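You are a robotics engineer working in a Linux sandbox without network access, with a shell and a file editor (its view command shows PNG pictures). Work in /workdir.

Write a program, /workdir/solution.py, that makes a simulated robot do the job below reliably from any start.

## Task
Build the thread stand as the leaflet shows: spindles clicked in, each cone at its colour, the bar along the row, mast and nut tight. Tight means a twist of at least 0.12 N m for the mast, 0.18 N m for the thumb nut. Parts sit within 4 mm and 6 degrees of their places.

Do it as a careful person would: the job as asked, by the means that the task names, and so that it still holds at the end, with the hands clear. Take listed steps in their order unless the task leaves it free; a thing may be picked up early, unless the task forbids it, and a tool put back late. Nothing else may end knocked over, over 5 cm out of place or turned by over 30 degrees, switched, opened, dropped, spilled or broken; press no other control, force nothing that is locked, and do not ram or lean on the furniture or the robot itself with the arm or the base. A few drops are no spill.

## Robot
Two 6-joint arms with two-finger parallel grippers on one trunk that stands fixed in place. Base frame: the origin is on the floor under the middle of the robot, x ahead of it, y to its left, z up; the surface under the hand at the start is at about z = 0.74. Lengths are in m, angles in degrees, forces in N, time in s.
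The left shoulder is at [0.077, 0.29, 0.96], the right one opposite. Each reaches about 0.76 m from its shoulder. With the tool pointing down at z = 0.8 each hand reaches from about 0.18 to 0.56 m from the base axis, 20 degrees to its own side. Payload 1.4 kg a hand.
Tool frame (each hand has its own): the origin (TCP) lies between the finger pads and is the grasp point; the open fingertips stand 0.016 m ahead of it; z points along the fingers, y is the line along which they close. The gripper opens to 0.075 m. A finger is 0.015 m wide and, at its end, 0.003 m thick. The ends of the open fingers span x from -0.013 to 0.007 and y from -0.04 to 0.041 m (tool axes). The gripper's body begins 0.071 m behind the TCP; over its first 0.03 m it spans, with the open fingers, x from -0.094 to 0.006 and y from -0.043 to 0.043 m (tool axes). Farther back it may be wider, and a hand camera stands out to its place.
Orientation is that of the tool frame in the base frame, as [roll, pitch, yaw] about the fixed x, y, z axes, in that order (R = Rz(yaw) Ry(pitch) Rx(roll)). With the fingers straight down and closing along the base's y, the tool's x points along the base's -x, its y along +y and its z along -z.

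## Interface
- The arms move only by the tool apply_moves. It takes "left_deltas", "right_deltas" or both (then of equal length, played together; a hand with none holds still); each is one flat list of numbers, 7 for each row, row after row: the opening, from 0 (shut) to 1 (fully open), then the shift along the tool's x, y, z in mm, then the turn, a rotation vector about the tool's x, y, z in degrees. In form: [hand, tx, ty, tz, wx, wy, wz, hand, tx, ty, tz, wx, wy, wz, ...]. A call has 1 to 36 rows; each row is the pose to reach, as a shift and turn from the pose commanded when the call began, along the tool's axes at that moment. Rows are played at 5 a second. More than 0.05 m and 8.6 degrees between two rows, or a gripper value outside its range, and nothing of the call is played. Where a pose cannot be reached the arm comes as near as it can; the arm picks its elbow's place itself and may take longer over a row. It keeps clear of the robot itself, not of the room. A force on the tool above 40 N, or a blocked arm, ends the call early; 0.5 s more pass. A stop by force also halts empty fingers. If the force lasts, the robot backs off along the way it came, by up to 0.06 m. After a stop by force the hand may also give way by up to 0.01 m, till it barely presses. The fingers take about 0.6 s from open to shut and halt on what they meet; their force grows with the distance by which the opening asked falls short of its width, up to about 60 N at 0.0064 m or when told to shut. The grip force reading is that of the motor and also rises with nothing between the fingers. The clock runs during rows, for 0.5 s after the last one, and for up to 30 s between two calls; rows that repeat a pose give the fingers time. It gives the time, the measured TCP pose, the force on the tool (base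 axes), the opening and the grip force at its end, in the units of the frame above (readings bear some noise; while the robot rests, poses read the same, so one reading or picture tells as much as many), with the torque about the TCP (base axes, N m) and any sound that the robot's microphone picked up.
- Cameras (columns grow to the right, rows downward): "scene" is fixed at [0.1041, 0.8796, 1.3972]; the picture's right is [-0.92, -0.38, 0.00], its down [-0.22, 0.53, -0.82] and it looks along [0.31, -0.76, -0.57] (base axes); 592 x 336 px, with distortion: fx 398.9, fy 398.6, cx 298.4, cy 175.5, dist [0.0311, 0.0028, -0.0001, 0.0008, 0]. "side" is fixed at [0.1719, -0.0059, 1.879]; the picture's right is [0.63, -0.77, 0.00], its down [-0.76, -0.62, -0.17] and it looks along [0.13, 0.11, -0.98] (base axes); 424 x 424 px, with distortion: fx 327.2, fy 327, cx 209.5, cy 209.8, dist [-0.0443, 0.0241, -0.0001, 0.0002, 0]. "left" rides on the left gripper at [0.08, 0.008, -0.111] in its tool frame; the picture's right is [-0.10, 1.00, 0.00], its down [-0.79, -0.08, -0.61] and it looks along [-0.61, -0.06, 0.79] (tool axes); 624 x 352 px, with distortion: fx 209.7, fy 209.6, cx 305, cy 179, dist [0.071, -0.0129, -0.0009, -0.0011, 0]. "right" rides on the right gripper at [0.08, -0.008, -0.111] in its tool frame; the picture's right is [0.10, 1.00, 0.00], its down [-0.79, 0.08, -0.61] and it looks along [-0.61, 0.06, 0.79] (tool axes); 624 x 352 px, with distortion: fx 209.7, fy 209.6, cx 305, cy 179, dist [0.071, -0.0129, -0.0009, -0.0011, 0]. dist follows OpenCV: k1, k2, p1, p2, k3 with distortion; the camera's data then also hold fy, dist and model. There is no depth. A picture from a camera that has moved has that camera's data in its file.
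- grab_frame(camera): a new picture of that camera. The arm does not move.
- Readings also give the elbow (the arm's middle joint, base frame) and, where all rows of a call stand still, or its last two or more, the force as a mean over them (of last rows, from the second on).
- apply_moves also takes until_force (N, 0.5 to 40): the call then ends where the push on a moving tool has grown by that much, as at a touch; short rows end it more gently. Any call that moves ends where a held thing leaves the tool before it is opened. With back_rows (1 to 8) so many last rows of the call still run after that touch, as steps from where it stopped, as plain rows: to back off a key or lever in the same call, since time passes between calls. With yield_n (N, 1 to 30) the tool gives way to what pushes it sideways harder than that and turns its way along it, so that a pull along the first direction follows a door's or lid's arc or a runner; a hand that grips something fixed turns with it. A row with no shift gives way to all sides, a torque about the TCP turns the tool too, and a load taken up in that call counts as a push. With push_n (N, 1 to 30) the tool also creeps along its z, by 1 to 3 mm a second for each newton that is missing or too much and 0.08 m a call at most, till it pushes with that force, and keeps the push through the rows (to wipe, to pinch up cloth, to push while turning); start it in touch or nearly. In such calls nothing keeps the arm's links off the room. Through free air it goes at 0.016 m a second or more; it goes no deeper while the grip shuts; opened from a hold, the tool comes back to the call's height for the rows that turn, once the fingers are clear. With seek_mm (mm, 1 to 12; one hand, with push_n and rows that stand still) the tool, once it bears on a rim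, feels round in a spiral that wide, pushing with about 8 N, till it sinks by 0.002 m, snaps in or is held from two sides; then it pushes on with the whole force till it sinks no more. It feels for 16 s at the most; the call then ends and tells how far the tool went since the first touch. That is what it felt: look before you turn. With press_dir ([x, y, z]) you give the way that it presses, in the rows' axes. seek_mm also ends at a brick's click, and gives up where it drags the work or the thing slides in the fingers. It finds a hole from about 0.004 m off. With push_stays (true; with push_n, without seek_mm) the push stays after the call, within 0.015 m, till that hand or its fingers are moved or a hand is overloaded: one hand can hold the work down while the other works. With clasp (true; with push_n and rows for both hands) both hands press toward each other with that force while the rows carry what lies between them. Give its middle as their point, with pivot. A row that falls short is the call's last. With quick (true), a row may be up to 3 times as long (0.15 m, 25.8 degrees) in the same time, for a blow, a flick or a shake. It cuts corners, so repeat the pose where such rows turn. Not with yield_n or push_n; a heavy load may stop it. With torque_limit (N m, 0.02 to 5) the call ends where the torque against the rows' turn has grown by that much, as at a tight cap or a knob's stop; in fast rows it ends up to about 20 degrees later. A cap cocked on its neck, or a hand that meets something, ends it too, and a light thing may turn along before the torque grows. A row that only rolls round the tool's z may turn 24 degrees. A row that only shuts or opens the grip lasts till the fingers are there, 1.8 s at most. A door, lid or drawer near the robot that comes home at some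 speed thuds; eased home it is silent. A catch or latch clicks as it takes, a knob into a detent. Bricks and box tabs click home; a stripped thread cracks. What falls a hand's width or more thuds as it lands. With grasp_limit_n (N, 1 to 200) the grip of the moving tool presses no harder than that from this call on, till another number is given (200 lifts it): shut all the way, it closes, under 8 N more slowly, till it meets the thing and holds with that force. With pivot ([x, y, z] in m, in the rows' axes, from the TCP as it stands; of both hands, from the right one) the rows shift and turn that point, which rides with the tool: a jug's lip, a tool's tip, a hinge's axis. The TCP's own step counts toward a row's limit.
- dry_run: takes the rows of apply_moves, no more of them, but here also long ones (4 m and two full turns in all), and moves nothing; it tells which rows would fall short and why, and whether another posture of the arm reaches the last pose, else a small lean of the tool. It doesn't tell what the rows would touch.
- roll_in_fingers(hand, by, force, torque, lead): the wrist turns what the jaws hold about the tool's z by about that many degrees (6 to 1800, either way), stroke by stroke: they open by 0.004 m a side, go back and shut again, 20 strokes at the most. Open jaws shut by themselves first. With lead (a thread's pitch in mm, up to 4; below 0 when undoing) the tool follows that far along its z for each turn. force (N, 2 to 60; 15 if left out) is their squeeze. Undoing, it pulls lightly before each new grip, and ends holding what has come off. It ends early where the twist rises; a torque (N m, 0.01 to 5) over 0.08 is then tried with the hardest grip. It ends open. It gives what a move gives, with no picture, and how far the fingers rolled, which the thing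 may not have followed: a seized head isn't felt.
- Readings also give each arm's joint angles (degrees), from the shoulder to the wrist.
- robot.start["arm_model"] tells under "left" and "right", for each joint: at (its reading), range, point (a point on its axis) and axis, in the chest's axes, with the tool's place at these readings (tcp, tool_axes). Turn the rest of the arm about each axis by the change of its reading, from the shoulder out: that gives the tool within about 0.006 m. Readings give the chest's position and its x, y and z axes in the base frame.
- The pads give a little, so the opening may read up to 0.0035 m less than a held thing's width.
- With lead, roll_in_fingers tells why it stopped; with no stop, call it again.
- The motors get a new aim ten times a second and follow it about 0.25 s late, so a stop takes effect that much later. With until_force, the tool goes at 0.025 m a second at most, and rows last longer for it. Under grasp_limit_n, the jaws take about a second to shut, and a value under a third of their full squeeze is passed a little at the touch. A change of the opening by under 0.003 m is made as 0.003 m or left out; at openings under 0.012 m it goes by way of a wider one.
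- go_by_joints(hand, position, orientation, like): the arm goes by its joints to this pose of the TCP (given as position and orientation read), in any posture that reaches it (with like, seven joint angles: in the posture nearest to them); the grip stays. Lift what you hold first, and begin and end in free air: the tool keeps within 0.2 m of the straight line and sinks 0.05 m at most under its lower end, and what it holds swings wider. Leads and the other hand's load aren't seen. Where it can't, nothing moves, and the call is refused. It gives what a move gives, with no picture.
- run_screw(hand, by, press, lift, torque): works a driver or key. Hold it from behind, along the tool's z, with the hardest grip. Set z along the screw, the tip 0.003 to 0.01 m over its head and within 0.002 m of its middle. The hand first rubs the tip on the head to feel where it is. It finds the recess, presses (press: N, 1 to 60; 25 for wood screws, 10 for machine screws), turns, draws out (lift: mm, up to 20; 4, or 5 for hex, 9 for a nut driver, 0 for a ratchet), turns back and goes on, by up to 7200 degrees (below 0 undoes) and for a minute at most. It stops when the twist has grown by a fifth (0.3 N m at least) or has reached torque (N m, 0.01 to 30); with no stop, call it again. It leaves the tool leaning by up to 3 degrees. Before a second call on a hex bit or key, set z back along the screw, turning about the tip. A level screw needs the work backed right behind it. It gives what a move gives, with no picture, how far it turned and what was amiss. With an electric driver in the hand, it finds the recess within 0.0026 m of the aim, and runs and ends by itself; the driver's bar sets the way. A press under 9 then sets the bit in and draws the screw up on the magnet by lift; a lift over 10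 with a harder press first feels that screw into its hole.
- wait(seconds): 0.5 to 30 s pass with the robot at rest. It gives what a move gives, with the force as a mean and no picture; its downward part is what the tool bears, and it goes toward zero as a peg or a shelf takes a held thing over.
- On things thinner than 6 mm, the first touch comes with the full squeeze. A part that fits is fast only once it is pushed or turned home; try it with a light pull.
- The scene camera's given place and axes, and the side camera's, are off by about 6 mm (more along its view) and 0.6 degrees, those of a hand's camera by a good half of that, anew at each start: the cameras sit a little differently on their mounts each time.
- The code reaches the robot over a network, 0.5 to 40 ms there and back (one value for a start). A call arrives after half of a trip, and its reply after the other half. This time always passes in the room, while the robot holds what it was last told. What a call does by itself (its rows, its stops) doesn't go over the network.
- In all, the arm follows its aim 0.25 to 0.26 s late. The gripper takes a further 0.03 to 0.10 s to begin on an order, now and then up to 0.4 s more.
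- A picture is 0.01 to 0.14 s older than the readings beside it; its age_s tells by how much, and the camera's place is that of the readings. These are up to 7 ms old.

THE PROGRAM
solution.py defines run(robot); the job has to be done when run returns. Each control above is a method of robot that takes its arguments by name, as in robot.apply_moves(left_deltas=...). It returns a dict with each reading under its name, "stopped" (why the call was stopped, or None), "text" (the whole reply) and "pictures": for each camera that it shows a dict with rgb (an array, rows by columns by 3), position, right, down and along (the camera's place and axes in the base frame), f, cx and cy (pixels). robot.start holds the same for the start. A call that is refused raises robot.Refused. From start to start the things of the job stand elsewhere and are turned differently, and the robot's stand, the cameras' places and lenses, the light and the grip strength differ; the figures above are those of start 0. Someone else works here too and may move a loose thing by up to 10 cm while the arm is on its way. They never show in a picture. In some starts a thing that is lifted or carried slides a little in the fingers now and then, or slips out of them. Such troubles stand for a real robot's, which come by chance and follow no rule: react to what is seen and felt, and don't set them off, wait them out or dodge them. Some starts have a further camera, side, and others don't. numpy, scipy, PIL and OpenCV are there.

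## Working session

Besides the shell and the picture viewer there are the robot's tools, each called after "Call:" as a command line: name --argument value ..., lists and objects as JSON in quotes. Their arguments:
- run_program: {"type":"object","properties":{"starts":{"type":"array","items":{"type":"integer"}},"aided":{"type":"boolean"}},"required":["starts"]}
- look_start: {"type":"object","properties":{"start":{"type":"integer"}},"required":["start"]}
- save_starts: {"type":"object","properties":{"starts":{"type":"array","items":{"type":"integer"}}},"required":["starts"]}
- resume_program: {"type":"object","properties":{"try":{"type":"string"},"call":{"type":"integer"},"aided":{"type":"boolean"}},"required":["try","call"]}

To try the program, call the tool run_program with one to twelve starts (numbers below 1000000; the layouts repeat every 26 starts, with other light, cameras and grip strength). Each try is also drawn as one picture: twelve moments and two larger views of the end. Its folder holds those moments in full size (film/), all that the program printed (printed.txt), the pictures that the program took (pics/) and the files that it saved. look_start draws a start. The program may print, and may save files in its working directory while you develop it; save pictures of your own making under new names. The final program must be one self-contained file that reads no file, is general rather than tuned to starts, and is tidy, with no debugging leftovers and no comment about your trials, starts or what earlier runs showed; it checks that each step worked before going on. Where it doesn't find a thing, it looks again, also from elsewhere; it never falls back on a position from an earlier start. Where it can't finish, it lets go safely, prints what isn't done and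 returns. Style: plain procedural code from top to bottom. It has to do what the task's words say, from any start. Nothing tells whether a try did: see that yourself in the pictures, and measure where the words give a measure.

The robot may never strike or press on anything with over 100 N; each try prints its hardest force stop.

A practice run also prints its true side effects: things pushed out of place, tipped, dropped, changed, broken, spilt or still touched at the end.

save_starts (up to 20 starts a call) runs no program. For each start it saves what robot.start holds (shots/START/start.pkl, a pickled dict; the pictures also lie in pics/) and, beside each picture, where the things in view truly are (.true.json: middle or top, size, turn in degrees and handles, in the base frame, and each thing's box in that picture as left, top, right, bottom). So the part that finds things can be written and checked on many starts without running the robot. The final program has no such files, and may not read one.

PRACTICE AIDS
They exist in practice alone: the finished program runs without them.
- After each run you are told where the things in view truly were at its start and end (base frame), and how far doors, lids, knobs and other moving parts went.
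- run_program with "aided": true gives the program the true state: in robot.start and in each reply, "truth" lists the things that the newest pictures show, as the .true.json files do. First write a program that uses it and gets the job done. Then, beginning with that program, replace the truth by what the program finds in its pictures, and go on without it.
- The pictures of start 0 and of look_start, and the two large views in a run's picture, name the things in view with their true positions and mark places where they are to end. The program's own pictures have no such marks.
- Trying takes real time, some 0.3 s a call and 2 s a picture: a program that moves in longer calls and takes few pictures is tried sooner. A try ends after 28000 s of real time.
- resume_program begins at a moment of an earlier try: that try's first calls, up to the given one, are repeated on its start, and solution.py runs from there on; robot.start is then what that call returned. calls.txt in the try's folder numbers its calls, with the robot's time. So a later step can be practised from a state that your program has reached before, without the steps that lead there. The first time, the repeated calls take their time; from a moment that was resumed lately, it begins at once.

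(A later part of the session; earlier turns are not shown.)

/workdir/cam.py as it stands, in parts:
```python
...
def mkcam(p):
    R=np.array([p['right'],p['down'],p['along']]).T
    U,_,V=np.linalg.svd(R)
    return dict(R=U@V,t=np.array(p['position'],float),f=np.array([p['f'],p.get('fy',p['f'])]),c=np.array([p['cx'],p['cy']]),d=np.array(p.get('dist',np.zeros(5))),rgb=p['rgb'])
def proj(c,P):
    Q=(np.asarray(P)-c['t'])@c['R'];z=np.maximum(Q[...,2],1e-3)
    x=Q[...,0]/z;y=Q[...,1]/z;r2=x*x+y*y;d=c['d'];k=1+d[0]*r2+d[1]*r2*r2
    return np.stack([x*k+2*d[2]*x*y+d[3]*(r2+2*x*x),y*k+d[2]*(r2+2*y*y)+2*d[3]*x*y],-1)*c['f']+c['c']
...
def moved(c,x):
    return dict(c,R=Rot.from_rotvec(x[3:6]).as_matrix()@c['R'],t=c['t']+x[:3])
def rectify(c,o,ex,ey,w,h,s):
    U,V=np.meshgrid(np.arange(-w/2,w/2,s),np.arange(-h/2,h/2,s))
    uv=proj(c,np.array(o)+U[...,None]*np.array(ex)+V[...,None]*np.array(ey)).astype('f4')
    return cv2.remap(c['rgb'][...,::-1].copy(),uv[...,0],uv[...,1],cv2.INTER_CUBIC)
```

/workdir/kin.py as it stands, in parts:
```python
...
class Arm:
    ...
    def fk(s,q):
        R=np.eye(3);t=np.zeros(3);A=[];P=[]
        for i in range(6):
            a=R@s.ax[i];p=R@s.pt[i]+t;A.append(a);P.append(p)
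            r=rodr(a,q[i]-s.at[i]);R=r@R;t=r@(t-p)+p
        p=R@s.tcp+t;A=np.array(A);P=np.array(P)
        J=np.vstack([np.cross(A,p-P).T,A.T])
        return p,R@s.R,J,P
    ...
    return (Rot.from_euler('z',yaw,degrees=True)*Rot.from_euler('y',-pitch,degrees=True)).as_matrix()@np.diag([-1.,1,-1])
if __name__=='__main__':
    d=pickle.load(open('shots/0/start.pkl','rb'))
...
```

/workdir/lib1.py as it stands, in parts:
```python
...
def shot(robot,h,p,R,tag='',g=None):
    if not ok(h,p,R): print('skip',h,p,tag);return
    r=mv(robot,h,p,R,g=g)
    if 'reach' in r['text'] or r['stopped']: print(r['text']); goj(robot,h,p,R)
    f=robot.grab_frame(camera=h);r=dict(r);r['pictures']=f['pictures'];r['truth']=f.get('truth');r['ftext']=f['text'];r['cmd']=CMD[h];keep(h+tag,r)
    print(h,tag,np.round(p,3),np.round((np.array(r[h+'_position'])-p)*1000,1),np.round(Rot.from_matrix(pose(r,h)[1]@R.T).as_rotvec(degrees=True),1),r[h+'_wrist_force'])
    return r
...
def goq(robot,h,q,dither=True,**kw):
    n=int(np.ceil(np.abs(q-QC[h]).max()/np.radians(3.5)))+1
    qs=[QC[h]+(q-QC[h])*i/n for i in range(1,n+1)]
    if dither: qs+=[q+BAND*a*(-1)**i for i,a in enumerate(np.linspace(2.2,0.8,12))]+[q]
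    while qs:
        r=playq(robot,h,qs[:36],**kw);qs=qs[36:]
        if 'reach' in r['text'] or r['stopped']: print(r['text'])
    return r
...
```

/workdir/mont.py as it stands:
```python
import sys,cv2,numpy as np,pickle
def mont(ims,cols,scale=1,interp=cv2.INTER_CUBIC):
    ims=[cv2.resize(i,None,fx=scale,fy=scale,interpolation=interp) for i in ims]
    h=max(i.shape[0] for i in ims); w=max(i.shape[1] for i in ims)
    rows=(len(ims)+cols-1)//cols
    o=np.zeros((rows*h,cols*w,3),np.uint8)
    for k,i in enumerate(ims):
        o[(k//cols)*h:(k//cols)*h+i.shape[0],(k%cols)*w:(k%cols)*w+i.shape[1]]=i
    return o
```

Call:
run_program --starts '[1,5,17]' --aided true

```text
start 1: the program crashed; ended at 12 s after 6 calls; force stops 0; side effects: none; picture: runs/008_start1/film.png
truly, at the start (base frame, m): thread stand base middle [0.42, 0.034, 0.755], turned -95.0 degrees; cone dish middle [0.612, -0.39, 0.747], turned -3.0 degrees; cone adapter middle [0.49, 0.332, 0.761], turned 42.0 degrees; yellow thread cone middle [0.413, 0.294, 0.796], turned -100.0 degrees; cone dish middle [0.452, -0.289, 0.747], turned 85.0 degrees; cone adapter middle [0.559, 0.234, 0.761], turned 79.0 degrees; orange thread cone middle [0.3, 0.273, 0.796], turned -170.0 degrees; cone dish middle [0.292, -0.207, 0.747], turned -73.0 degrees; cone adapter middle [0.571, 0.159, 0.761], turned -15.0 degrees; teal thread cone middle [0.453, 0.437, 0.796], turned -162.0 degrees; cone dish middle [0.296, -0.322, 0.747], turned -163.0 degrees; cone adapter middle [0.537, -0.014, 0.761], turned -90.0 degrees; purple thread cone middle [0.317, 0.444, 0.796], turned -152.0 degrees; thread guide bar middle [0.294, 0.025, 0.758], turned -78.0 degrees; spindle middle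 [0.545, -0.088, 0.799], turned -88.0 degrees; spindle middle [0.547, -0.133, 0.799], turned -88.0 degrees
truly, at the end (base frame, m): thread stand base middle [0.42, 0.034, 0.755], turned -95.0 degrees; cone dish middle [0.612, -0.39, 0.747], turned -3.0 degrees; cone adapter middle [0.49, 0.332, 0.761], turned 42.0 degrees; yellow thread cone middle [0.413, 0.294, 0.796], turned -100.0 degrees; cone dish middle [0.452, -0.289, 0.747], turned 85.0 degrees; cone adapter middle [0.559, 0.234, 0.761], turned 79.0 degrees; orange thread cone middle [0.3, 0.273, 0.796], turned -170.0 degrees; cone dish middle [0.292, -0.207, 0.747], turned -73.0 degrees; cone adapter middle [0.571, 0.159, 0.761], turned -15.0 degrees; teal thread cone middle [0.453, 0.437, 0.796], turned -162.0 degrees; cone dish middle [0.296, -0.322, 0.747], turned -163.0 degrees; cone adapter middle [0.537, -0.014, 0.761], turned -90.0 degrees; purple thread cone middle [0.317, 0.444, 0.796], turned -152.0 degrees; thread guide bar middle [0.294, 0.025, 0.758], turned -78.0 degrees; spindle middle [0.545, -0.088, 0.799], turned -88.0 degrees; spindle middle [0.547, -0.133, 0.799], turned -88.0 degrees
Traceback (most recent call last):
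  File "solution.py", line 118, in run
    r=goq(robot,h,q);snap(robot,h,r);n+=1
  File "solution.py", line 96, in goq
    r=playq(robot,h,qs[:36],**kw);qs=qs[36:]
  File "solution.py", line 88, in playq
    r=robot.apply_moves(**{h+'_deltas':[float(x) for x in rows]},**kw)
Refused: row 35 steps farther than a row can; nothing moved

start 5: the program crashed; ended at 12 s after 6 calls; force stops 0; side effects: none; picture: runs/008_start5/film.png
truly, at the start (base frame, m): thread stand base middle [0.413, 0.025, 0.755], turned -90.0 degrees; cone dish middle [0.343, -0.268, 0.747], turned -109.0 degrees; cone adapter middle [0.611, 0.17, 0.761], turned -145.0 degrees; yellow thread cone middle [0.514, 0.263, 0.796], turned -43.0 degrees; cone dish middle [0.441, -0.216, 0.747], turned -175.0 degrees; cone adapter middle [0.316, 0.485, 0.761], turned 89.0 degrees; orange thread cone middle [0.304, 0.244, 0.796], turned -133.0 degrees; cone dish middle [0.48, -0.459, 0.747], turned -80.0 degrees; cone adapter middle [0.594, 0.057, 0.761], turned -130.0 degrees; teal thread cone middle [0.523, 0.412, 0.796], turned -3.0 degrees; cone dish middle [0.273, -0.413, 0.747], turned 61.0 degrees; cone adapter middle [0.548, 0.176, 0.761], turned -176.0 degrees; purple thread cone middle [0.314, 0.355, 0.796], turned 109.0 degrees; thread guide bar middle [0.277, 0.024, 0.758], turned -103.0 degrees; spindle middle [0.538, -0.102, 0.799], turned -79.0 degrees; spindle middle [0.546, -0.146, 0.799], turned -79.0 degrees
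truly, at the end (base frame, m): thread stand base middle [0.413, 0.025, 0.755], turned -90.0 degrees; cone dish middle [0.343, -0.268, 0.747], turned -109.0 degrees; cone adapter middle [0.611, 0.17, 0.761], turned -145.0 degrees; yellow thread cone middle [0.514, 0.263, 0.796], turned -43.0 degrees; cone dish middle [0.441, -0.216, 0.747], turned -175.0 degrees; cone adapter middle [0.316, 0.485, 0.761], turned 89.0 degrees; orange thread cone middle [0.304, 0.244, 0.796], turned -133.0 degrees; cone dish middle [0.48, -0.459, 0.747], turned -80.0 degrees; cone adapter middle [0.594, 0.057, 0.761], turned -130.0 degrees; teal thread cone middle [0.523, 0.412, 0.796], turned -3.0 degrees; cone dish middle [0.273, -0.413, 0.747], turned 61.0 degrees; cone adapter middle [0.548, 0.176, 0.761], turned -176.0 degrees; purple thread cone middle [0.314, 0.355, 0.796], turned 109.0 degrees; thread guide bar middle [0.277, 0.024, 0.758], turned -103.0 degrees; spindle middle [0.538, -0.102, 0.799], turned -79.0 degrees; spindle middle [0.546, -0.146, 0.799], turned -79.0 degrees
Traceback (most recent call last):
  File "solution.py", line 118, in run
    r=goq(robot,h,q);snap(robot,h,r);n+=1
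  File "solution.py", line 96, in goq
    r=playq(robot,h,qs[:36],**kw);qs=qs[36:]
  File "solution.py", line 88, in playq
    r=robot.apply_moves(**{h+'_deltas':[float(x) for x in rows]},**kw)
Refused: row 35 steps farther than a row can; nothing moved

start 17: the program crashed; ended at 12 s after 6 calls; force stops 0; side effects: none; picture: runs/008_start17/film.png
truly, at the start (base frame, m): thread stand base middle [0.434, 0.022, 0.755], turned -86.0 degrees; cone dish middle [0.315, -0.271, 0.747], turned 116.0 degrees; cone adapter middle [0.603, 0.09, 0.761], turned 36.0 degrees; yellow thread cone middle [0.526, 0.287, 0.796], turned -15.0 degrees; cone dish middle [0.306, -0.436, 0.747], turned -79.0 degrees; cone adapter middle [0.545, 0.183, 0.761], turned 108.0 degrees; orange thread cone middle [0.339, 0.275, 0.796], turned 122.0 degrees; cone dish middle [0.424, -0.284, 0.747], turned 169.0 degrees; cone adapter middle [0.625, 0.272, 0.761], turned -158.0 degrees; teal thread cone middle [0.495, 0.417, 0.796], turned -128.0 degrees; cone dish middle [0.424, -0.431, 0.747], turned -172.0 degrees; cone adapter middle [0.624, 0.009, 0.761], turned -79.0 degrees; purple thread cone middle [0.405, 0.39, 0.796], turned 90.0 degrees; thread guide bar middle [0.318, 0.059, 0.758], turned -100.0 degrees; spindle middle [0.544, -0.111, 0.799], turned -86.0 degrees; spindle middle [0.547, -0.156, 0.799], turned -86.0 degrees
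truly, at the end (base frame, m): thread stand base middle [0.434, 0.022, 0.755], turned -86.0 degrees; cone dish middle [0.315, -0.271, 0.747], turned 116.0 degrees; cone adapter middle [0.603, 0.09, 0.761], turned 36.0 degrees; yellow thread cone middle [0.526, 0.287, 0.796], turned -15.0 degrees; cone dish middle [0.306, -0.436, 0.747], turned -79.0 degrees; cone adapter middle [0.545, 0.183, 0.761], turned 108.0 degrees; orange thread cone middle [0.339, 0.275, 0.796], turned 122.0 degrees; cone dish middle [0.424, -0.284, 0.747], turned 169.0 degrees; cone adapter middle [0.625, 0.272, 0.761], turned -158.0 degrees; teal thread cone middle [0.495, 0.417, 0.796], turned -128.0 degrees; cone dish middle [0.424, -0.431, 0.747], turned -172.0 degrees; cone adapter middle [0.624, 0.009, 0.761], turned -79.0 degrees; purple thread cone middle [0.405, 0.39, 0.796], turned 90.0 degrees; thread guide bar middle [0.318, 0.059, 0.758], turned -100.0 degrees; spindle middle [0.544, -0.111, 0.799], turned -86.0 degrees; spindle middle [0.547, -0.156, 0.799], turned -86.0 degrees
Traceback (most recent call last):
  File "solution.py", line 118, in run
    r=goq(robot,h,q);snap(robot,h,r);n+=1
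  File "solution.py", line 96, in goq
    r=playq(robot,h,qs[:36],**kw);qs=qs[36:]
  File "solution.py", line 88, in playq
    r=robot.apply_moves(**{h+'_deltas':[float(x) for x in rows]},**kw)
Refused: row 35 steps farther than a row can; nothing moved
```

```bash
cd /workdir; sed -i "s/    if dither: qs+=\[q+BAND\*a\*(-1)\*\*i for i,a in enumerate(np.linspace(2.2,0.8,12))\]+\[q\]/    amax=min(2.2,np.radians(4.1)\/np.linalg.norm(ARM[h].fk(q)[2][3:]@BAND))\n    if dither: qs+=[q+BAND*min(a,amax)*(-1)**i for i,a in enumerate(np.linspace(2.2,0.8,12))]+[q]/; s/np.abs(q-QC\[h\]).max()\/np.radians(3.5)/np.abs(q-QC[h]).sum()\/np.radians(7.5)/" lib1.py solution.py; grep -n -A6 "^def goq" solution.py
```

```text
91:def goq(robot,h,q,dither=True,**kw):
92-    n=int(np.ceil(np.abs(q-QC[h]).sum()/np.radians(7.5)))+1
93-    qs=[QC[h]+(q-QC[h])*i/n for i in range(1,n+1)]
94-    amax=min(2.2,np.radians(4.1)/np.linalg.norm(ARM[h].fk(q)[2][3:]@BAND))
95-    if dither: qs+=[q+BAND*min(a,amax)*(-1)**i for i,a in enumerate(np.linspace(2.2,0.8,12))]+[q]
96-    while qs:
97-        r=playq(robot,h,qs[:36],**kw);qs=qs[36:]
```

Call:
run_program --starts '[1,5,17]' --aided true

```text
start 1: the program ran to its end; ended at 508 s after 174 calls; force stops 0; side effects: none; picture: runs/009_start1/film.png
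truly, at the start (base frame, m): thread stand base middle [0.42, 0.034, 0.755], turned -95.0 degrees; cone dish middle [0.612, -0.39, 0.747], turned -3.0 degrees; cone adapter middle [0.49, 0.332, 0.761], turned 42.0 degrees; yellow thread cone middle [0.413, 0.294, 0.796], turned -100.0 degrees; cone dish middle [0.452, -0.289, 0.747], turned 85.0 degrees; cone adapter middle [0.559, 0.234, 0.761], turned 79.0 degrees; orange thread cone middle [0.3, 0.273, 0.796], turned -170.0 degrees; cone dish middle [0.292, -0.207, 0.747], turned -73.0 degrees; cone adapter middle [0.571, 0.159, 0.761], turned -15.0 degrees; teal thread cone middle [0.453, 0.437, 0.796], turned -162.0 degrees; cone dish middle [0.296, -0.322, 0.747], turned -163.0 degrees; cone adapter middle [0.537, -0.014, 0.761], turned -90.0 degrees; purple thread cone middle [0.317, 0.444, 0.796], turned -152.0 degrees; thread guide bar middle [0.294, 0.025, 0.758], turned -78.0 degrees; spindle middle [0.545, -0.088, 0.799], turned -88.0 degrees; spindle middle [0.547, -0.133, 0.799], turned -88.0 degrees
truly, at the end (base frame, m): thread stand base middle [0.42, 0.034, 0.755], turned -95.0 degrees; cone dish middle [0.612, -0.39, 0.747], turned -3.0 degrees; cone adapter middle [0.49, 0.332, 0.761], turned 42.0 degrees; yellow thread cone middle [0.413, 0.294, 0.796], turned -100.0 degrees; cone dish middle [0.452, -0.289, 0.747], turned 85.0 degrees; cone adapter middle [0.559, 0.234, 0.761], turned 79.0 degrees; orange thread cone middle [0.3, 0.273, 0.796], turned -170.0 degrees; cone dish middle [0.292, -0.207, 0.747], turned -73.0 degrees; cone adapter middle [0.571, 0.159, 0.761], turned -15.0 degrees; teal thread cone middle [0.453, 0.437, 0.796], turned -162.0 degrees; cone dish middle [0.296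, -0.322, 0.747], turned -163.0 degrees; cone adapter middle [0.537, -0.014, 0.761], turned -90.0 degrees; purple thread cone middle [0.317, 0.444, 0.796], turned -152.0 degrees; thread guide bar middle [0.294, 0.025, 0.758], turned -78.0 degrees; spindle middle [0.545, -0.088, 0.799], turned -88.0 degrees; spindle middle [0.547, -0.133, 0.799], turned -88.0 degrees

start 5: the program ran to its end; ended at 512 s after 175 calls; force stops 0; side effects: none; picture: runs/009_start5/film.png
truly, at the start (base frame, m): thread stand base middle [0.413, 0.025, 0.755], turned -90.0 degrees; cone dish middle [0.343, -0.268, 0.747], turned -109.0 degrees; cone adapter middle [0.611, 0.17, 0.761], turned -145.0 degrees; yellow thread cone middle [0.514, 0.263, 0.796], turned -43.0 degrees; cone dish middle [0.441, -0.216, 0.747], turned -175.0 degrees; cone adapter middle [0.316, 0.485, 0.761], turned 89.0 degrees; orange thread cone middle [0.304, 0.244, 0.796], turned -133.0 degrees; cone dish middle [0.48, -0.459, 0.747], turned -80.0 degrees; cone adapter middle [0.594, 0.057, 0.761], turned -130.0 degrees; teal thread cone middle [0.523, 0.412, 0.796], turned -3.0 degrees; cone dish middle [0.273, -0.413, 0.747], turned 61.0 degrees; cone adapter middle [0.548, 0.176, 0.761], turned -176.0 degrees; purple thread cone middle [0.314, 0.355, 0.796], turned 109.0 degrees; thread guide bar middle [0.277, 0.024, 0.758], turned -103.0 degrees; spindle middle [0.538, -0.102, 0.799], turned -79.0 degrees; spindle middle [0.546, -0.146, 0.799], turned -79.0 degrees
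truly, at the end (base frame, m): thread stand base middle [0.413, 0.025, 0.755], turned -90.0 degrees; cone dish middle [0.343, -0.268, 0.747], turned -109.0 degrees; cone adapter middle [0.611, 0.17, 0.761], turned -145.0 degrees; yellow thread cone middle [0.514, 0.263, 0.796], turned -43.0 degrees; cone dish middle [0.441, -0.216, 0.747], turned -175.0 degrees; cone adapter middle [0.316, 0.485, 0.761], turned 89.0 degrees; orange thread cone middle [0.304, 0.244, 0.796], turned -133.0 degrees; cone dish middle [0.48, -0.459, 0.747], turned -80.0 degrees; cone adapter middle [0.594, 0.057, 0.761], turned -130.0 degrees; teal thread cone middle [0.523, 0.412, 0.796], turned -3.0 degrees; cone dish middle [0.273, -0.413, 0.747], turned 61.0 degrees; cone adapter middle [0.548, 0.176, 0.761], turned -176.0 degrees; purple thread cone middle [0.314, 0.355, 0.796], turned 109.0 degrees; thread guide bar middle [0.277, 0.024, 0.758], turned -103.0 degrees; spindle middle [0.538, -0.102, 0.799], turned -79.0 degrees; spindle middle [0.546, -0.146, 0.799], turned -79.0 degrees

start 17: the program ran to its end; ended at 510 s after 176 calls; force stops 0; side effects: none; picture: runs/009_start17/film.png
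truly, at the start (base frame, m): thread stand base middle [0.434, 0.022, 0.755], turned -86.0 degrees; cone dish middle [0.315, -0.271, 0.747], turned 116.0 degrees; cone adapter middle [0.603, 0.09, 0.761], turned 36.0 degrees; yellow thread cone middle [0.526, 0.287, 0.796], turned -15.0 degrees; cone dish middle [0.306, -0.436, 0.747], turned -79.0 degrees; cone adapter middle [0.545, 0.183, 0.761], turned 108.0 degrees; orange thread cone middle [0.339, 0.275, 0.796], turned 122.0 degrees; cone dish middle [0.424, -0.284, 0.747], turned 169.0 degrees; cone adapter middle [0.625, 0.272, 0.761], turned -158.0 degrees; teal thread cone middle [0.495, 0.417, 0.796], turned -128.0 degrees; cone dish middle [0.424, -0.431, 0.747], turned -172.0 degrees; cone adapter middle [0.624, 0.009, 0.761], turned -79.0 degrees; purple thread cone middle [0.405, 0.39, 0.796], turned 90.0 degrees; thread guide bar middle [0.318, 0.059, 0.758], turned -100.0 degrees; spindle middle [0.544, -0.111, 0.799], turned -86.0 degrees; spindle middle [0.547, -0.156, 0.799], turned -86.0 degrees
truly, at the end (base frame, m): thread stand base middle [0.434, 0.022, 0.755], turned -86.0 degrees; cone dish middle [0.315, -0.271, 0.747], turned 116.0 degrees; cone adapter middle [0.603, 0.09, 0.761], turned 36.0 degrees; yellow thread cone middle [0.526, 0.287, 0.796], turned -15.0 degrees; cone dish middle [0.306, -0.436, 0.747], turned -79.0 degrees; cone adapter middle [0.545, 0.183, 0.761], turned 108.0 degrees; orange thread cone middle [0.339, 0.275, 0.796], turned 122.0 degrees; cone dish middle [0.424, -0.284, 0.747], turned 169.0 degrees; cone adapter middle [0.625, 0.272, 0.761], turned -158.0 degrees; teal thread cone middle [0.495, 0.417, 0.796], turned -128.0 degrees; cone dish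 middle [0.424, -0.431, 0.747], turned -172.0 degrees; cone adapter middle [0.624, 0.009, 0.761], turned -79.0 degrees; purple thread cone middle [0.405, 0.39, 0.796], turned 90.0 degrees; thread guide bar middle [0.318, 0.059, 0.758], turned -100.0 degrees; spindle middle [0.544, -0.111, 0.799], turned -86.0 degrees; spindle middle [0.547, -0.156, 0.799], turned -86.0 degrees
```

```bash
cd /workdir; cat >> cam.py <<'E'
def edge_search(img,uv,nrm,w,reach):
    s=np.arange(-reach-1,reach+1.01,0.5)
    tan=nrm[:,::-1]*[1,-1]
    v=0
    for o in(-0.7,0,0.7):
        P=(uv[:,None]+nrm[:,None]*s[None,:,None]+o*tan[:,None]).astype('f4')
        v=v+cv2.remap(img,P[...,0],P[...,1],cv2.INTER_CUBIC,borderMode=cv2.BORDER_REPLICATE)/3
    v=np.einsum('nsc,nc->ns',v,w)
    g=v[:,:-4]+v[:,1:-3]-v[:,3:-1]-v[:,4:]
    g/=3
    s=s[2:-2]
    k=np.clip(np.argmax(g*(1-0.4*(s/reach)**2),1),1,len(s)-2);i=np.arange(len(k))
    a,b,c=g[i,k-1],g[i,k],g[i,k+1]
    den=a-2*b+c
    off=s[k]+0.5*np.clip(0.5*(a-c)/np.where(den<-1e-6,den,-1e-6),-1,1)
    return off,b
def seg(a,b,n,w):
    a,b=np.array(a,float),np.array(b,float);t=(np.arange(n)+0.5)/n
    P=a+(b-a)*t[:,None];d=(b-a)/np.linalg.norm(b-a)
    return P,np.tile([d[1],-d[0],0],(n,1)),np.tile(d,(n,1)),np.tile(w,(n,1))
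def rect(cx,cy,hx,hy,z,nx,ny,w):
    C=[(cx-hx,cy-hy,z),(cx+hx,cy-hy,z),(cx+hx,cy+hy,z),(cx-hx,cy+hy,z)]
    return cat([seg(C[i],C[(i+1)%4],[nx,ny][i%2],w) for i in range(4)])
def circ(cx,cy,z,r,n,w):
    a=np.arange(n)*2*np.pi/n;N=np.c_[np.cos(a),np.sin(a),0*a]
    return np.array([cx,cy,z])+r*N,N,np.c_[-np.sin(a),np.cos(a),0*a],np.tile(w,(n,1))
def cat(L): return tuple(np.concatenate(x) for x in zip(*L))
def normals(c,P,N,T):
    uv=proj(c,P);t=proj(c,P+1e-4*T)-uv;t/=np.linalg.norm(t,axis=1)[:,None]+1e-12
    n=t[:,::-1]*[1,-1];n*=np.sign(((proj(c,P+1e-4*N)-uv)*n).sum(1))[:,None]
    return uv,n
def draw(c,P,s=3,im=None,col=(0,0,255)):
    if im is None: im=cv2.resize(c['rgb'][...,::-1],None,fx=s,fy=s,interpolation=cv2.INTER_CUBIC)
    for u in proj(c,P):
        if np.abs(u).max()<3000: cv2.circle(im,(int(round((u[0]+.5)*s-.5)),int(round((u[1]+.5)*s-.5))),1,col,-1)
    return im
E
cat > basefit.py <<'E'
from cam import *
G0=np.array([0.0565,0.1405,0.012,0.030,0.0045,-0.041,0.018,0.007,0.0,0.0565,0.1405,0.0045])
LW=[[0.2,0.2,-1],[0.5,-0.2,-0.8],[-1,0,0],[0,-1,0]]
def model(G):
    L=[rect(0,0,0.18,0.05,G[2],40,12,[1,0,-0.3])]
    for x,w in zip([-G[10],-G[9],G[9],G[10]],LW): L.append(rect(x,G[5],G[6],G[7],G[2],6,3,w))
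    for x in[-G[1],-G[0],0,G[0],G[1]]: L.append(circ(x,G[8],G[3],G[4] if x else G[11],10,[-0.4,-0.4,-0.2]))
    return cat(L)
def tobase(c,b):
    Rb=Rot.from_euler('z',b['yaw'],degrees=True).as_matrix();o=np.array(b['centre'][:2]+[0.74])
    return dict(c,R=Rb.T@c['R'],t=Rb.T@(c['t']-o))
def fingermask(rgb):
    m=(rgb.max(2)<90).astype('u1');m[-1]=1
    n,l=cv2.connectedComponents(m);m=(l==l[-1,300]).astype('u1')
    ys,xs=np.nonzero(m[:-1]);
    return cv2.dilate(m,np.ones((7,7),'u1'))
def measure(c,M,reach,img,mask):
    P,N,T,W=M;uv,n=normals(c,P,N,T)
    ok=(uv>3).all(1)&(uv<np.array(img.shape[1::-1])-4).all(1)&((P-c['t'])@c['R'][:,2]>0.03)
    ii=np.clip(uv,0,np.array(img.shape[1::-1])-1).astype(int);ok&=mask[ii[:,1],ii[:,0]]==0
    off,st=edge_search(img,np.clip(uv,-100,1000),n,W,reach)
    ok&=st>6
    return uv+n*off[:,None],n,ok
def fit(c):
    img=c['rgb'].astype('f4');mask=fingermask(c['rgb']);M=model(G0)
    # coarse: shift search
    best=None
    sm=cv2.GaussianBlur(img,(0,0),1.5)
    P,N,T,W=M
    for yaw in np.radians([-3,0,3]):
        c1=dict(c,R=Rot.from_rotvec([0,0,yaw]).as_matrix()@c['R'],t=Rot.from_rotvec([0,0,yaw]).apply(c['t']))
        uv,n=normals(c1,P,N,T)
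        D=np.mgrid[-30:31:2,-30:31:2].reshape(2,-1).T
        def S(o):
            Q=(uv[None]+D[:,None]+o*n[None]).astype('f4');return (cv2.remap(sm,Q[...,0],Q[...,1],cv2.INTER_LINEAR,borderMode=cv2.BORDER_REPLICATE)*W).sum(-1)
        sc=np.clip(S(-2)-S(2),-30,30).sum(1);k=sc.argmax()
        if best is None or sc[k]>best[0]: best=(sc[k],c1,uv+D[k])
    _,c,uv=best
    ok=(uv>0).all(1)&(uv<[624,352]).all(1)
    x=least_squares(lambda x:np.r_[(proj(moved(c,x),P[ok])-uv[ok]).ravel(),x[:3]*1000,x[3:]*100],np.zeros(6)).x;c=moved(c,x)
    for reach in(7,5,3,2,2):
        q,n,ok=measure(c,M,reach,img,mask)
        f=lambda x:((proj(moved(c,x),P[ok])-q[ok])*n[ok]).sum(1)
        r=least_squares(f,np.zeros(6),loss='cauchy',f_scale=reach*0.2,x_scale=0.01);c=moved(c,r.x)
    return c,q,n,ok,r.fun
if __name__=='__main__':
    OUT=[]
    for s in(1,5,17):
        L=pickle.load(open(f'runs/009_start{s}/log.pkl','rb'))
        b=[t for t in L[0][1]['truth'] if 'base' in t['name']][0]
        for t,r in L[1:]:
            if t not in('left','right'):continue
            c0=tobase(mkcam(r['pictures'][t]),b)
            c,q,n,ok,res=fit(c0)
            OUT.append(dict(s=s,h=t,c0=c0,c=c,q=q,n=n,ok=ok,good=(np.abs(res)<0.6).sum(),b=b,qj=r['q'],qc=r['qc'],r={k:v for k,v in r.items() if k!='pictures'}))
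    print([o['good'] for o in OUT])
    pickle.dump(OUT,open('cal.pkl','wb'))
    Os=[o for o in OUT if o['good']>150][::3]
    def F(x):
        P=model(x[:len(G0)])[0]
        return np.concatenate([((proj(moved(o['c'],x[len(G0)+6*i:][:6]),P[o['ok']])-o['q'][o['ok']])*o['n'][o['ok']]).sum(1) for i,o in enumerate(Os)])
    r=least_squares(F,np.r_[G0,np.zeros(6*len(Os))],loss='cauchy',f_scale=0.3,x_scale=0.01,max_nfev=12)
    print(len(Os),np.round(r.x[:len(G0)]*1000,2),np.median(np.abs(r.fun)))
E
time python3 basefit.py
```

```text
[np.int64(126), np.int64(158), np.int64(156), np.int64(134), np.int64(161), np.int64(159), np.int64(148), np.int64(120), np.int64(162), np.int64(88), np.int64(136), np.int64(112), np.int64(125), np.int64(89), np.int64(139), np.int64(142), np.int64(124), np.int64(171), np.int64(155), np.int64(122), np.int64(158), np.int64(105), np.int64(97), np.int64(92), np.int64(163), np.int64(92), np.int64(165), np.int64(115), np.int64(113), np.int64(107), np.int64(115), np.int64(151), np.int64(112), np.int64(125), np.int64(145), np.int64(140), np.int64(115), np.int64(129), np.int64(104), np.int64(119), np.int64(119), np.int64(127), np.int64(108), np.int64(116), np.int64(133), np.int64(116), np.int64(119), np.int64(95), np.int64(112), np.int64(135), np.int64(129), np.int64(134), np.int64(99), np.int64(136), np.int64(124), np.int64(128), np.int64(130), np.int64(129), np.int64(119), np.int64(141), np.int64(123), np.int64(145), np.int64(157), np.int64(134), np.int64(152), np.int64(153), np.int64(152), np.int64(128), np.int64(157), np.int64(96), np.int64(140), np.int64(130), np.int64(127), np.int64(91), np.int64(136), np.int64(148), np.int64(104), np.int64(149), np.int64(149), np.int64(106), np.int64(152), np.int64(101), np.int64(94), np.int64(93), np.int64(163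), np.int64(94), np.int64(156), np.int64(107), np.int64(91), np.int64(108), np.int64(148), np.int64(156), np.int64(102), np.int64(138), np.int64(173), np.int64(162), np.int64(126), np.int64(164), np.int64(120), np.int64(165), np.int64(107), np.int64(131), np.int64(117), np.int64(152), np.int64(93), np.int64(156), np.int64(138), np.int64(152), np.int64(95), np.int64(98), np.int64(155), np.int64(103), np.int64(148), np.int64(93), np.int64(148), np.int64(124), np.int64(161), np.int64(149), np.int64(129), np.int64(123), np.int64(138), np.int64(135), np.int64(132), np.int64(153), np.int64(152), np.int64(138), np.int64(130), np.int64(160), np.int64(90), np.int64(142), np.int64(122), np.int64(150), np.int64(87), np.int64(132), np.int64(142), np.int64(105), np.int64(158), np.int64(132), np.int64(134), np.int64(156), np.int64(99), np.int64(104), np.int64(87), np.int64(164), np.int64(87), np.int64(151), np.int64(143), np.int64(90), np.int64(89), np.int64(160), np.int64(150), np.int64(121), np.int64(137), np.int64(177), np.int64(140), np.int64(112), np.int64(150), np.int64(111), np.int64(145), np.int64(106), np.int64(142), np.int64(119), np.int64(151), np.int64(147), np.int64(112), np.int64(137), np.int64(101), np.int64(100), np.int64(153), np.int64(105), np.int64(138), np.int64(108), np.int64(166), np.int64(129), np.int64(165), np.int64(149), np.int64(132), np.int64(126), np.int64(147), np.int64(136)]
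14 [ 56.14 140.18  12.58  28.76   3.64 -39.64  17.87   6.88   4.49  56.06
 140.12   3.68] 0.1549144773891203
real	0m53.110s
user	0m33.529s
sys	0m3.355s
```

```bash
cd /workdir; sed -i 's/^G0=.*/G0=np.array([0.056,0.140,0.012,0.030,0.0037,-0.040,0.018,0.007,0.004,0.056,0.140,0.0037])/; s/print(\[o\[.good.\] for o in OUT\])/print(np.sort([o["good"] for o in OUT])[::10])/' basefit.py; export OMP_NUM_THREADS=1 OPENBLAS_NUM_THREADS=1; python3 basefit.py; python3 - <<'E'
from basefit import *
O=pickle.load(open('cal.pkl','rb'))
ims=[]
for o in O[0:180:30]:
    c=o['c']
    im=rectify(c,[0.056,0.004,0.03],[1,0,0],[0,-1,0],0.05,0.05,0.000125)
    cv2.circle(im,(200,200),96,(0,0,255));cv2.circle(im,(200,200),30,(0,0,255));ims.append(im)
for o in O[15:180:30]:
    c=o['c']
    im=rectify(c,[0.0,0.004,0.03],[1,0,0],[0,-1,0],0.05,0.05,0.000125)
    cv2.circle(im,(200,200),96,(0,0,255));cv2.circle(im,(200,200),30,(0,0,255));ims.append(im)
cv2.imwrite('v/a.png',mont(ims,4,0.8))
E
```

```text
[101 119 129 140 145 150 157 160 166 168 173 179 183 191 197 202 207 216]
43 [ 56.26 140.54  13.13  28.71   3.88 -39.55  17.92   6.9    5.15  56.27
 140.62   3.84] 0.09813017026523313
```

View /workdir/v/a.png

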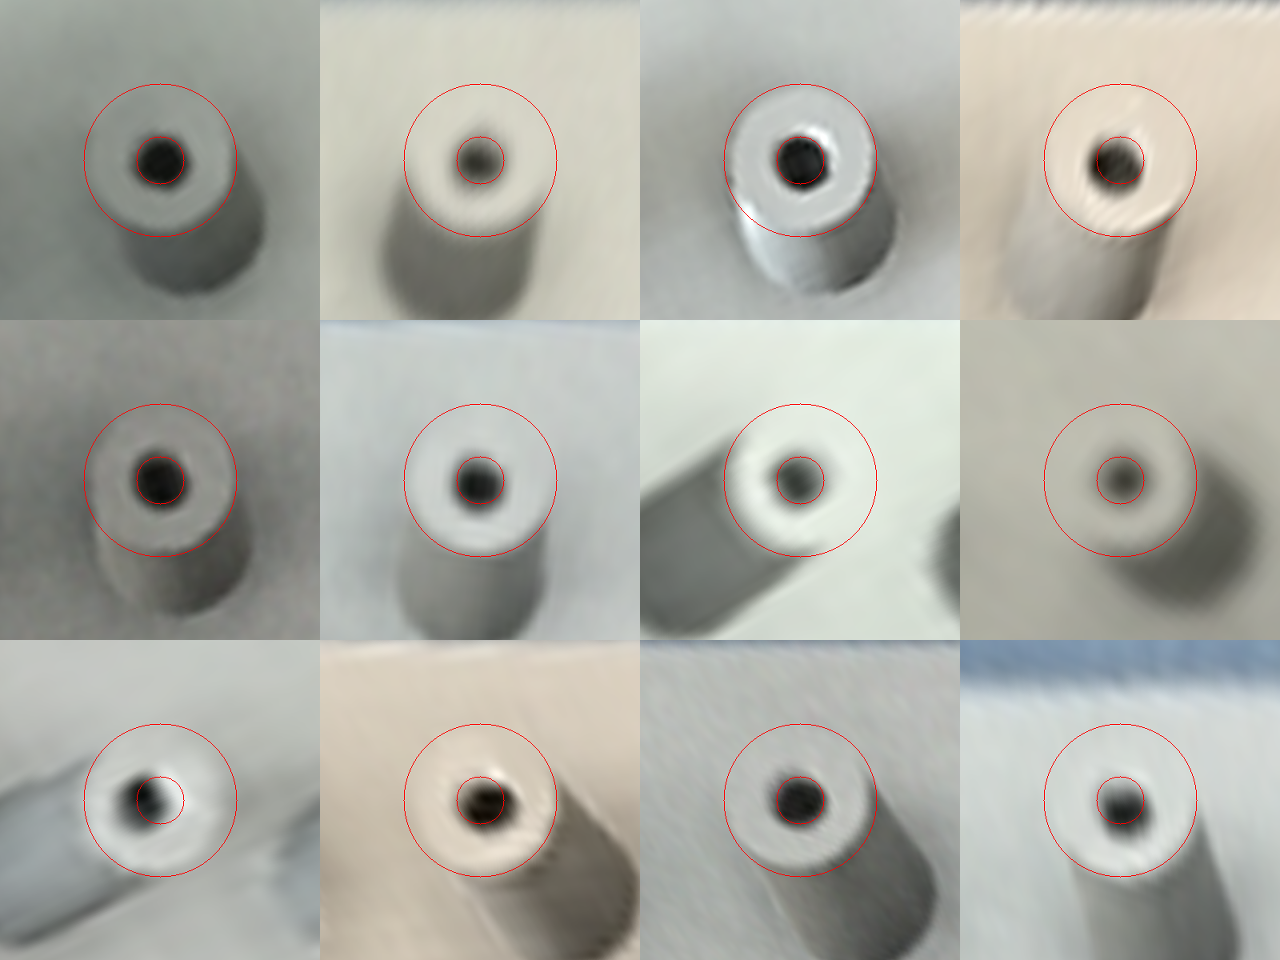

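```bash
cd /workdir; export OMP_NUM_THREADS=1 OPENBLAS_NUM_THREADS=1; python3 - <<'E'
s=open('basefit.py').read()
a=s.index('G0=');b=s.index('def tobase')
s=s[:a]+'''G0=np.array([0.1793,0.0495,0.0,0.0286,0.0038,-0.0395,0.018,0.007,0.005])
LW=[[0.2,0.2,-1],[0.5,-0.2,-0.8],[-1,0,0],[0,-1,0]]
def model(G):
    L=[rect(0,0,G[0],G[1],0.013,40,12,[1,0,-0.3])]
    for x,w in zip([-0.14,-0.056,0.056,0.14],LW): L.append(rect(x,G[5],G[6],G[7],0.013,6,3,w))
    for x in[-0.14,-0.056,0,0.056,0.14]: L.append(circ(x,G[8],G[3],G[4],10,[-0.4,-0.4,-0.2]))
    return cat(L)
'''+s[b:]
open('basefit.py','w').write(s)
E
python3 basefit.py
cat > calfit.py <<'E'
from basefit import *
from kin import *
O=pickle.load(open('cal.pkl','rb'))
def gtorque(A,q):
    p,R,J,P=A.fk(q)
    pts=[(P[1]+P[2])/2,(P[2]+P[3])/2,P[4],P[5],p+R@[-0.04,0,-0.1]];m=[1.2,1.0,0.4,0.4,0.7];upto=[2,3,4,5,6]
    t=np.zeros(6)
    for x,mm,u in zip(pts,m,upto):
        for j in range(u): t[j]+=J[3:,j]@np.cross(x-P[j],[0,0,-9.81*mm])
    return t
for s in(1,5,17):
    st=pickle.load(open(f'runs/009_start{s}/log.pkl','rb'))[0][1]
    D=[]
    for h in('left','right'):
        A=Arm(st['arm_model'][h],np.array(st['chest position']))
        Os=[o for o in O if o['s']==s and o['h']==h and o['good']>125]
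        b=Os[0]['b'];Rb=Rot.from_euler('z',b['yaw'],degrees=True).as_matrix();ob=np.array(b['centre'][:2]+[0.74])
        for o in Os:
            o['Rt']=Rb@o['c']['R'];o['tt']=Rb@o['c']['t']+ob;o['R0']=Rb@o['c0']['R'];o['t0']=Rb@o['c0']['t']+ob;o['tau']=gtorque(A,o['qj'])
            p,R,_,_=A.fk(o['qj']);o['Rm']=R.T@o['R0'];o['tm']=R.T@(o['t0']-p)
        Rm=Rot.from_matrix([o['Rm'] for o in Os]).mean().as_matrix();tm=np.mean([o['tm'] for o in Os],0)
        def F(x,mode):
            out=[]
            for o in Os:
                dq=x[:6].copy()
                if mode>=1: dq=dq+x[12:18]*o['tau']
                if mode>=2: dq=dq+x[18:24]*np.tanh(o['tau']/0.1)
                if mode>=3: dq=dq+x[24:30]*(o['qj']-A.at)
                p,R,_,_=A.fk(o['qj']+dq)
                Rc=R@Rm@Rot.from_rotvec(x[9:12]).as_matrix();tc=p+R@(tm+x[6:9])
                dR=Rot.from_matrix(Rc@o['Rt'].T)
                piv=ob+x[30:33]*0
                e=(dR.apply(piv-o['tt'])+tc)-piv-x[30:33]
                out.append(np.r_[e*1000,(dR.as_rotvec()-[0,0,x[33]])*57.3*4])
            return np.r_[np.concatenate(out),x[:30]*10,x[30:33]*1000,x[33]*100]
        print(s,h,len(Os),'raw',np.round(F(np.zeros(34),0)[:-34].reshape(-1,6).mean(0)/[1,1,1,4,4,4],1),np.round(F(np.zeros(34),0)[:-34].reshape(-1,6).std(0)/[1,1,1,4,4,4],1),np.round(tm,4))
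        for mode in(0,1,2,3):
            r=least_squares(F,np.zeros(34),args=(mode,),x_scale=0.01,loss='soft_l1');x=r.x
            print('  ',mode,np.round(r.fun[:-34].reshape(-1,6).std(0)/[1,1,1,4,4,4],2),'dq',np.round(np.degrees(x[:6]),2),'cam',np.round(x[6:9]*1000,1),np.round(np.degrees(x[9:12]),2),'k',np.round(np.degrees(x[12:12+6*mode]),2))
E
python3 calfit.py
```

```text
[110 134 143 152 161 166 175 181 185 189 194 200 202 210 216 219 223 226]
51 [ 1.79220e+02  4.96500e+01 -4.06181e+03  2.84200e+01  3.86000e+00
 -3.92700e+01  1.78300e+01  6.84000e+00  5.32000e+00] 0.09097745945337408
1 left 29 raw [ -5.   26.1 -10.7   3.7   4.5  -0.9] [8.9 8.2 9.7 0.9 1.1 0.3] [ 0.0797  0.0073 -0.1109]
   0 [0.74 1.27 1.17 0.29 0.18 0.13] dq [-0.41 -0.04  0.08 -5.34 -1.12  0.33] cam [ 7.2 -3.2 -2.2] [-1.01  0.64  0.1 ] k []
   1 [0.76 0.88 0.8  0.24 0.22 0.15] dq [-0.03 -1.94  1.45 -5.38 -0.99  0.39] cam [ 7.4 -2.8  0.5] [-1.    0.65  0.04] k [-0.    0.13 -0.15  0.83  0.98 -0.13]
   2 [0.75 0.83 0.81 0.23 0.21 0.15] dq [-0.02 -0.97  0.75 -5.52 -0.96  0.39] cam [ 7.4 -2.9  0.4] [-1.02  0.65  0.03] k [-0.    0.12 -0.15  0.79  0.02 -0.11  0.   -0.97  0.75  0.15  0.21 -1.15]
   3 [0.77 0.82 0.8  0.24 0.18 0.12] dq [ 0.04 -1.17  1.26 -5.85 -0.9   0.41] cam [ 7.2 -2.9 -0.7] [-1.03  0.64  0.01] k [-0.    0.2  -0.32  0.92  0.21 -0.12 -0.   -1.17  1.26  0.14  0.21 -1.18
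 -0.22 -0.94 -0.25  0.02  0.04  0.09]
1 right 30 raw [ 7.5 14.5 14.7  2.1 -1.8 -2.2] [5.8 5.1 4.7 0.9 0.4 0.1] [ 0.0802 -0.008  -0.1113]
   0 [0.99 1.23 0.69 0.24 0.2  0.15] dq [-0.6   0.25  0.59  1.76 -0.55 -1.14] cam [ 4.5 -3.8  1.7] [-0.05  0.68 -0.87] k []
   1 [0.77 0.94 0.65 0.17 0.16 0.16] dq [-0.4  -0.98 -0.4   1.88 -0.67 -1.17] cam [ 4.3 -3.5  4. ] [-0.18  0.53 -1.03] k [ 0.    0.08  0.25  0.34  0.9  -0.1 ]
   2 [0.68 0.88 0.62 0.17 0.13 0.16] dq [-0.29 -0.51 -0.15  1.61 -0.61 -1.13] cam [ 4.2 -3.8  3.9] [-0.16  0.52 -0.98] k [ 0.    0.08  0.25  0.21  1.08 -0.07 -0.   -0.51 -0.15  0.28 -0.03 -0.75]
   3 [0.58 0.79 0.66 0.18 0.14 0.15] dq [-0.05  0.25 -0.87  1.68 -0.54 -1.11] cam [ 3.9 -4.1  4. ] [-0.24  0.55 -0.93] k [ 0.   -0.1   0.46 -0.13 -3.89 -0.08  0.    0.25 -0.87  0.29 -0.07 -0.78
 -0.25  0.86 -0.36 -0.46 -2.94 -0.04]
5 left 30 raw [-8.5  0.   2.  -0.3  1.8 -1.1] [2.5 1.9 2.2 0.4 0.2 0.2] [ 0.0794  0.0084 -0.1109]
   0 [0.85 1.29 0.98 0.37 0.22 0.15] dq [ 0.36 -0.36  1.   -1.72  1.01  0.55] cam [-0.5 -2.4  1.7] [-0.17  0.74 -0.11] k []
   1 [0.72 0.84 0.68 0.32 0.19 0.16] dq [ 0.58 -2.25  1.34 -1.71  1.14  0.63] cam [-1.3 -2.4  4.7] [-0.14  0.81 -0.15] k [-0.    0.13  0.04  0.62  1.09  0.13]
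   2 [0.74 0.8  0.69 0.31 0.17 0.16] dq [ 0.59 -1.11  0.67 -2.27  1.18  0.62] cam [-1.3 -2.4  4.4] [-0.1   0.77 -0.17] k [ 0.    0.12  0.05  0.41  0.61  0.1  -0.   -1.11  0.67  0.6   0.07  1.04]
   3 [0.66 0.72 0.75 0.3  0.17 0.16] dq [ 0.61 -1.69  1.48 -2.64  1.25  0.63] cam [-1.5 -2.3  2.8] [-0.06  0.75 -0.2 ] k [-0.    0.33 -0.21  0.66  0.28  0.04  0.   -1.69  1.48  0.59  0.08  0.35
 -0.25 -1.67 -0.03  0.35 -0.12  0.02]
5 right 30 raw [-1.4 -7.4  0.5 -1.6  1.   1.2] [4.2 2.1 3.9 0.3 0.4 0.3] [ 0.0801 -0.0078 -0.1113]
   0 [0.96 1.31 1.2  0.35 0.17 0.18] dq [-0.11  0.21  0.45 -2.05 -0.48  0.68] cam [2.9 2.6 1.2] [-0.39 -0.49  0.45] k []
   1 [0.89 1.01 0.98 0.25 0.17 0.19] dq [ 0.   -1.35  0.   -2.   -0.65  0.65] cam [2.7 3.1 3.3] [-0.43 -0.68  0.26] k [0.   0.1  0.17 0.38 0.35 0.11]
   2 [0.84 0.9  0.96 0.25 0.17 0.19] dq [ 0.08 -0.7   0.   -2.32 -0.6   0.68] cam [2.4 2.9 2.9] [-0.4  -0.69  0.29] k [-0.    0.1   0.21  0.19 -0.37  0.12 -0.   -0.7   0.    0.29  0.14  1.19]
   3 [0.65 0.92 0.94 0.24 0.16 0.16] dq [ 0.13 -0.59  0.38 -2.46 -0.63  0.59] cam [2.2 2.4 2.5] [-0.52 -0.59  0.27] k [-0.    0.08  0.09  0.51 -8.67  0.05 -0.   -0.59  0.38  0.27  0.03  0.53
 -0.02  0.09 -0.06  0.2  -4.78  0.14]
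17 left 28 raw [-3.5 17.4 -0.6  1.4  1.6  2.2] [2.7 3.2 4.8 0.5 1.  0.3] [ 0.0798  0.0083 -0.1109]
   0 [0.82 1.54 1.09 0.38 0.21 0.16] dq [-0.5  -0.1   0.75 -2.58 -1.57 -1.46] cam [-1.2 -2.   2. ] [-0.7  -0.93  1.12] k []
   1 [0.8  0.9  0.99 0.34 0.2  0.17] dq [-0.05 -2.37  2.4  -2.78 -1.5  -1.41] cam [-1.3 -2.   4.5] [-0.72 -0.84  1.13] k [-0.    0.13 -0.1   0.69  1.24 -0.28]
   2 [0.84 0.81 1.02 0.33 0.19 0.17] dq [-0.05 -1.18  1.23 -3.06 -1.47 -1.41] cam [-1.3 -2.1  4.6] [-0.71 -0.86  1.11] k [ 0.    0.13 -0.11  0.61  0.07 -0.24 -0.   -1.18  1.23  0.32  0.23 -2.63]
   3 [0.75 0.74 1.03 0.32 0.17 0.17] dq [ 0.07 -1.43  1.8  -3.53 -1.39 -1.37] cam [-1.5 -2.   2.8] [-0.65 -0.86  1.07] k [ 0.    0.23 -0.31  0.83  0.9  -0.25  0.   -1.43  1.8   0.34  0.19 -2.75
 -0.38 -0.98 -0.05  0.37  0.34 -0.01]
17 right 30 raw [ 4.3  7.8  2.6  0.3 -0.8  0.4] [1.8 3.  2.2 0.4 0.1 0.2] [ 0.0802 -0.0078 -0.1113]
   0 [1.08 1.4  0.78 0.23 0.17 0.18] dq [-0.75  0.03  0.9   0.07 -0.53  0.29] cam [ 3.4  0.9 -4.8] [-0.24 -0.29  0.14] k []
   1 [0.85 1.26 0.68 0.19 0.14 0.19] dq [-0.71 -0.88 -0.02  0.23 -0.68  0.25] cam [ 3.4  1.2 -2.6] [-0.29 -0.42 -0.02] k [-0.    0.07  0.17  0.42  0.26  0.02]
   2 [0.78 1.21 0.67 0.18 0.13 0.19] dq [-0.62 -0.43 -0.01 -0.04 -0.62  0.3 ] cam [ 3.2  1.  -3. ] [-0.26 -0.43  0.03] k [-0.    0.06  0.19  0.23  0.62  0.02  0.   -0.43 -0.01  0.26 -0.08  0.22]
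   3 [0.7  1.07 0.66 0.2  0.12 0.17] dq [-0.11  0.37 -0.74  0.17 -0.58  0.3 ] cam [ 3.3  0.6 -2.9] [-0.41 -0.38  0.08] k [-0.   -0.12  0.37  0.06 -5.14 -0.04  0.    0.37 -0.74  0.29 -0.1  -0.38
 -0.44  1.   -0.16 -0.18 -3.46  0.04]
```

```bash
cd /workdir; python3 - <<'E'
from cam import *
ims=[]
for s,h in((1,'left'),(17,'right')):
    L=pickle.load(open(f'runs/009_start{s}/log.pkl','rb'))
    R=[r for t,r in L if t==h+'_f']
    print([r[h+'_width'] for r in R],[r[h+'_finger_force'] for r in R])
    for k in(0,2,5):
        ims.append((255*(R[k]['pictures'][h]['rgb'][120:300,160:460,::-1]/255)**0.6).astype('u1'))
cv2.imwrite('v/a.png',mont([ims[i] for i in(0,3,1,4,2,5)],2,2.6))
E
```

```text
[0.075, 0.056, 0.038, 0.023, 0.011, 0.0, 0.0748] [0.1, 0.0, 0.2, 0.0, 0.0, 44.8, 0.0]
[0.075, 0.0561, 0.0381, 0.0231, 0.011, 0.0, 0.0746] [0.0, 0.1, 0.0, 0.2, 0.1, 43.0, 0.0]
```

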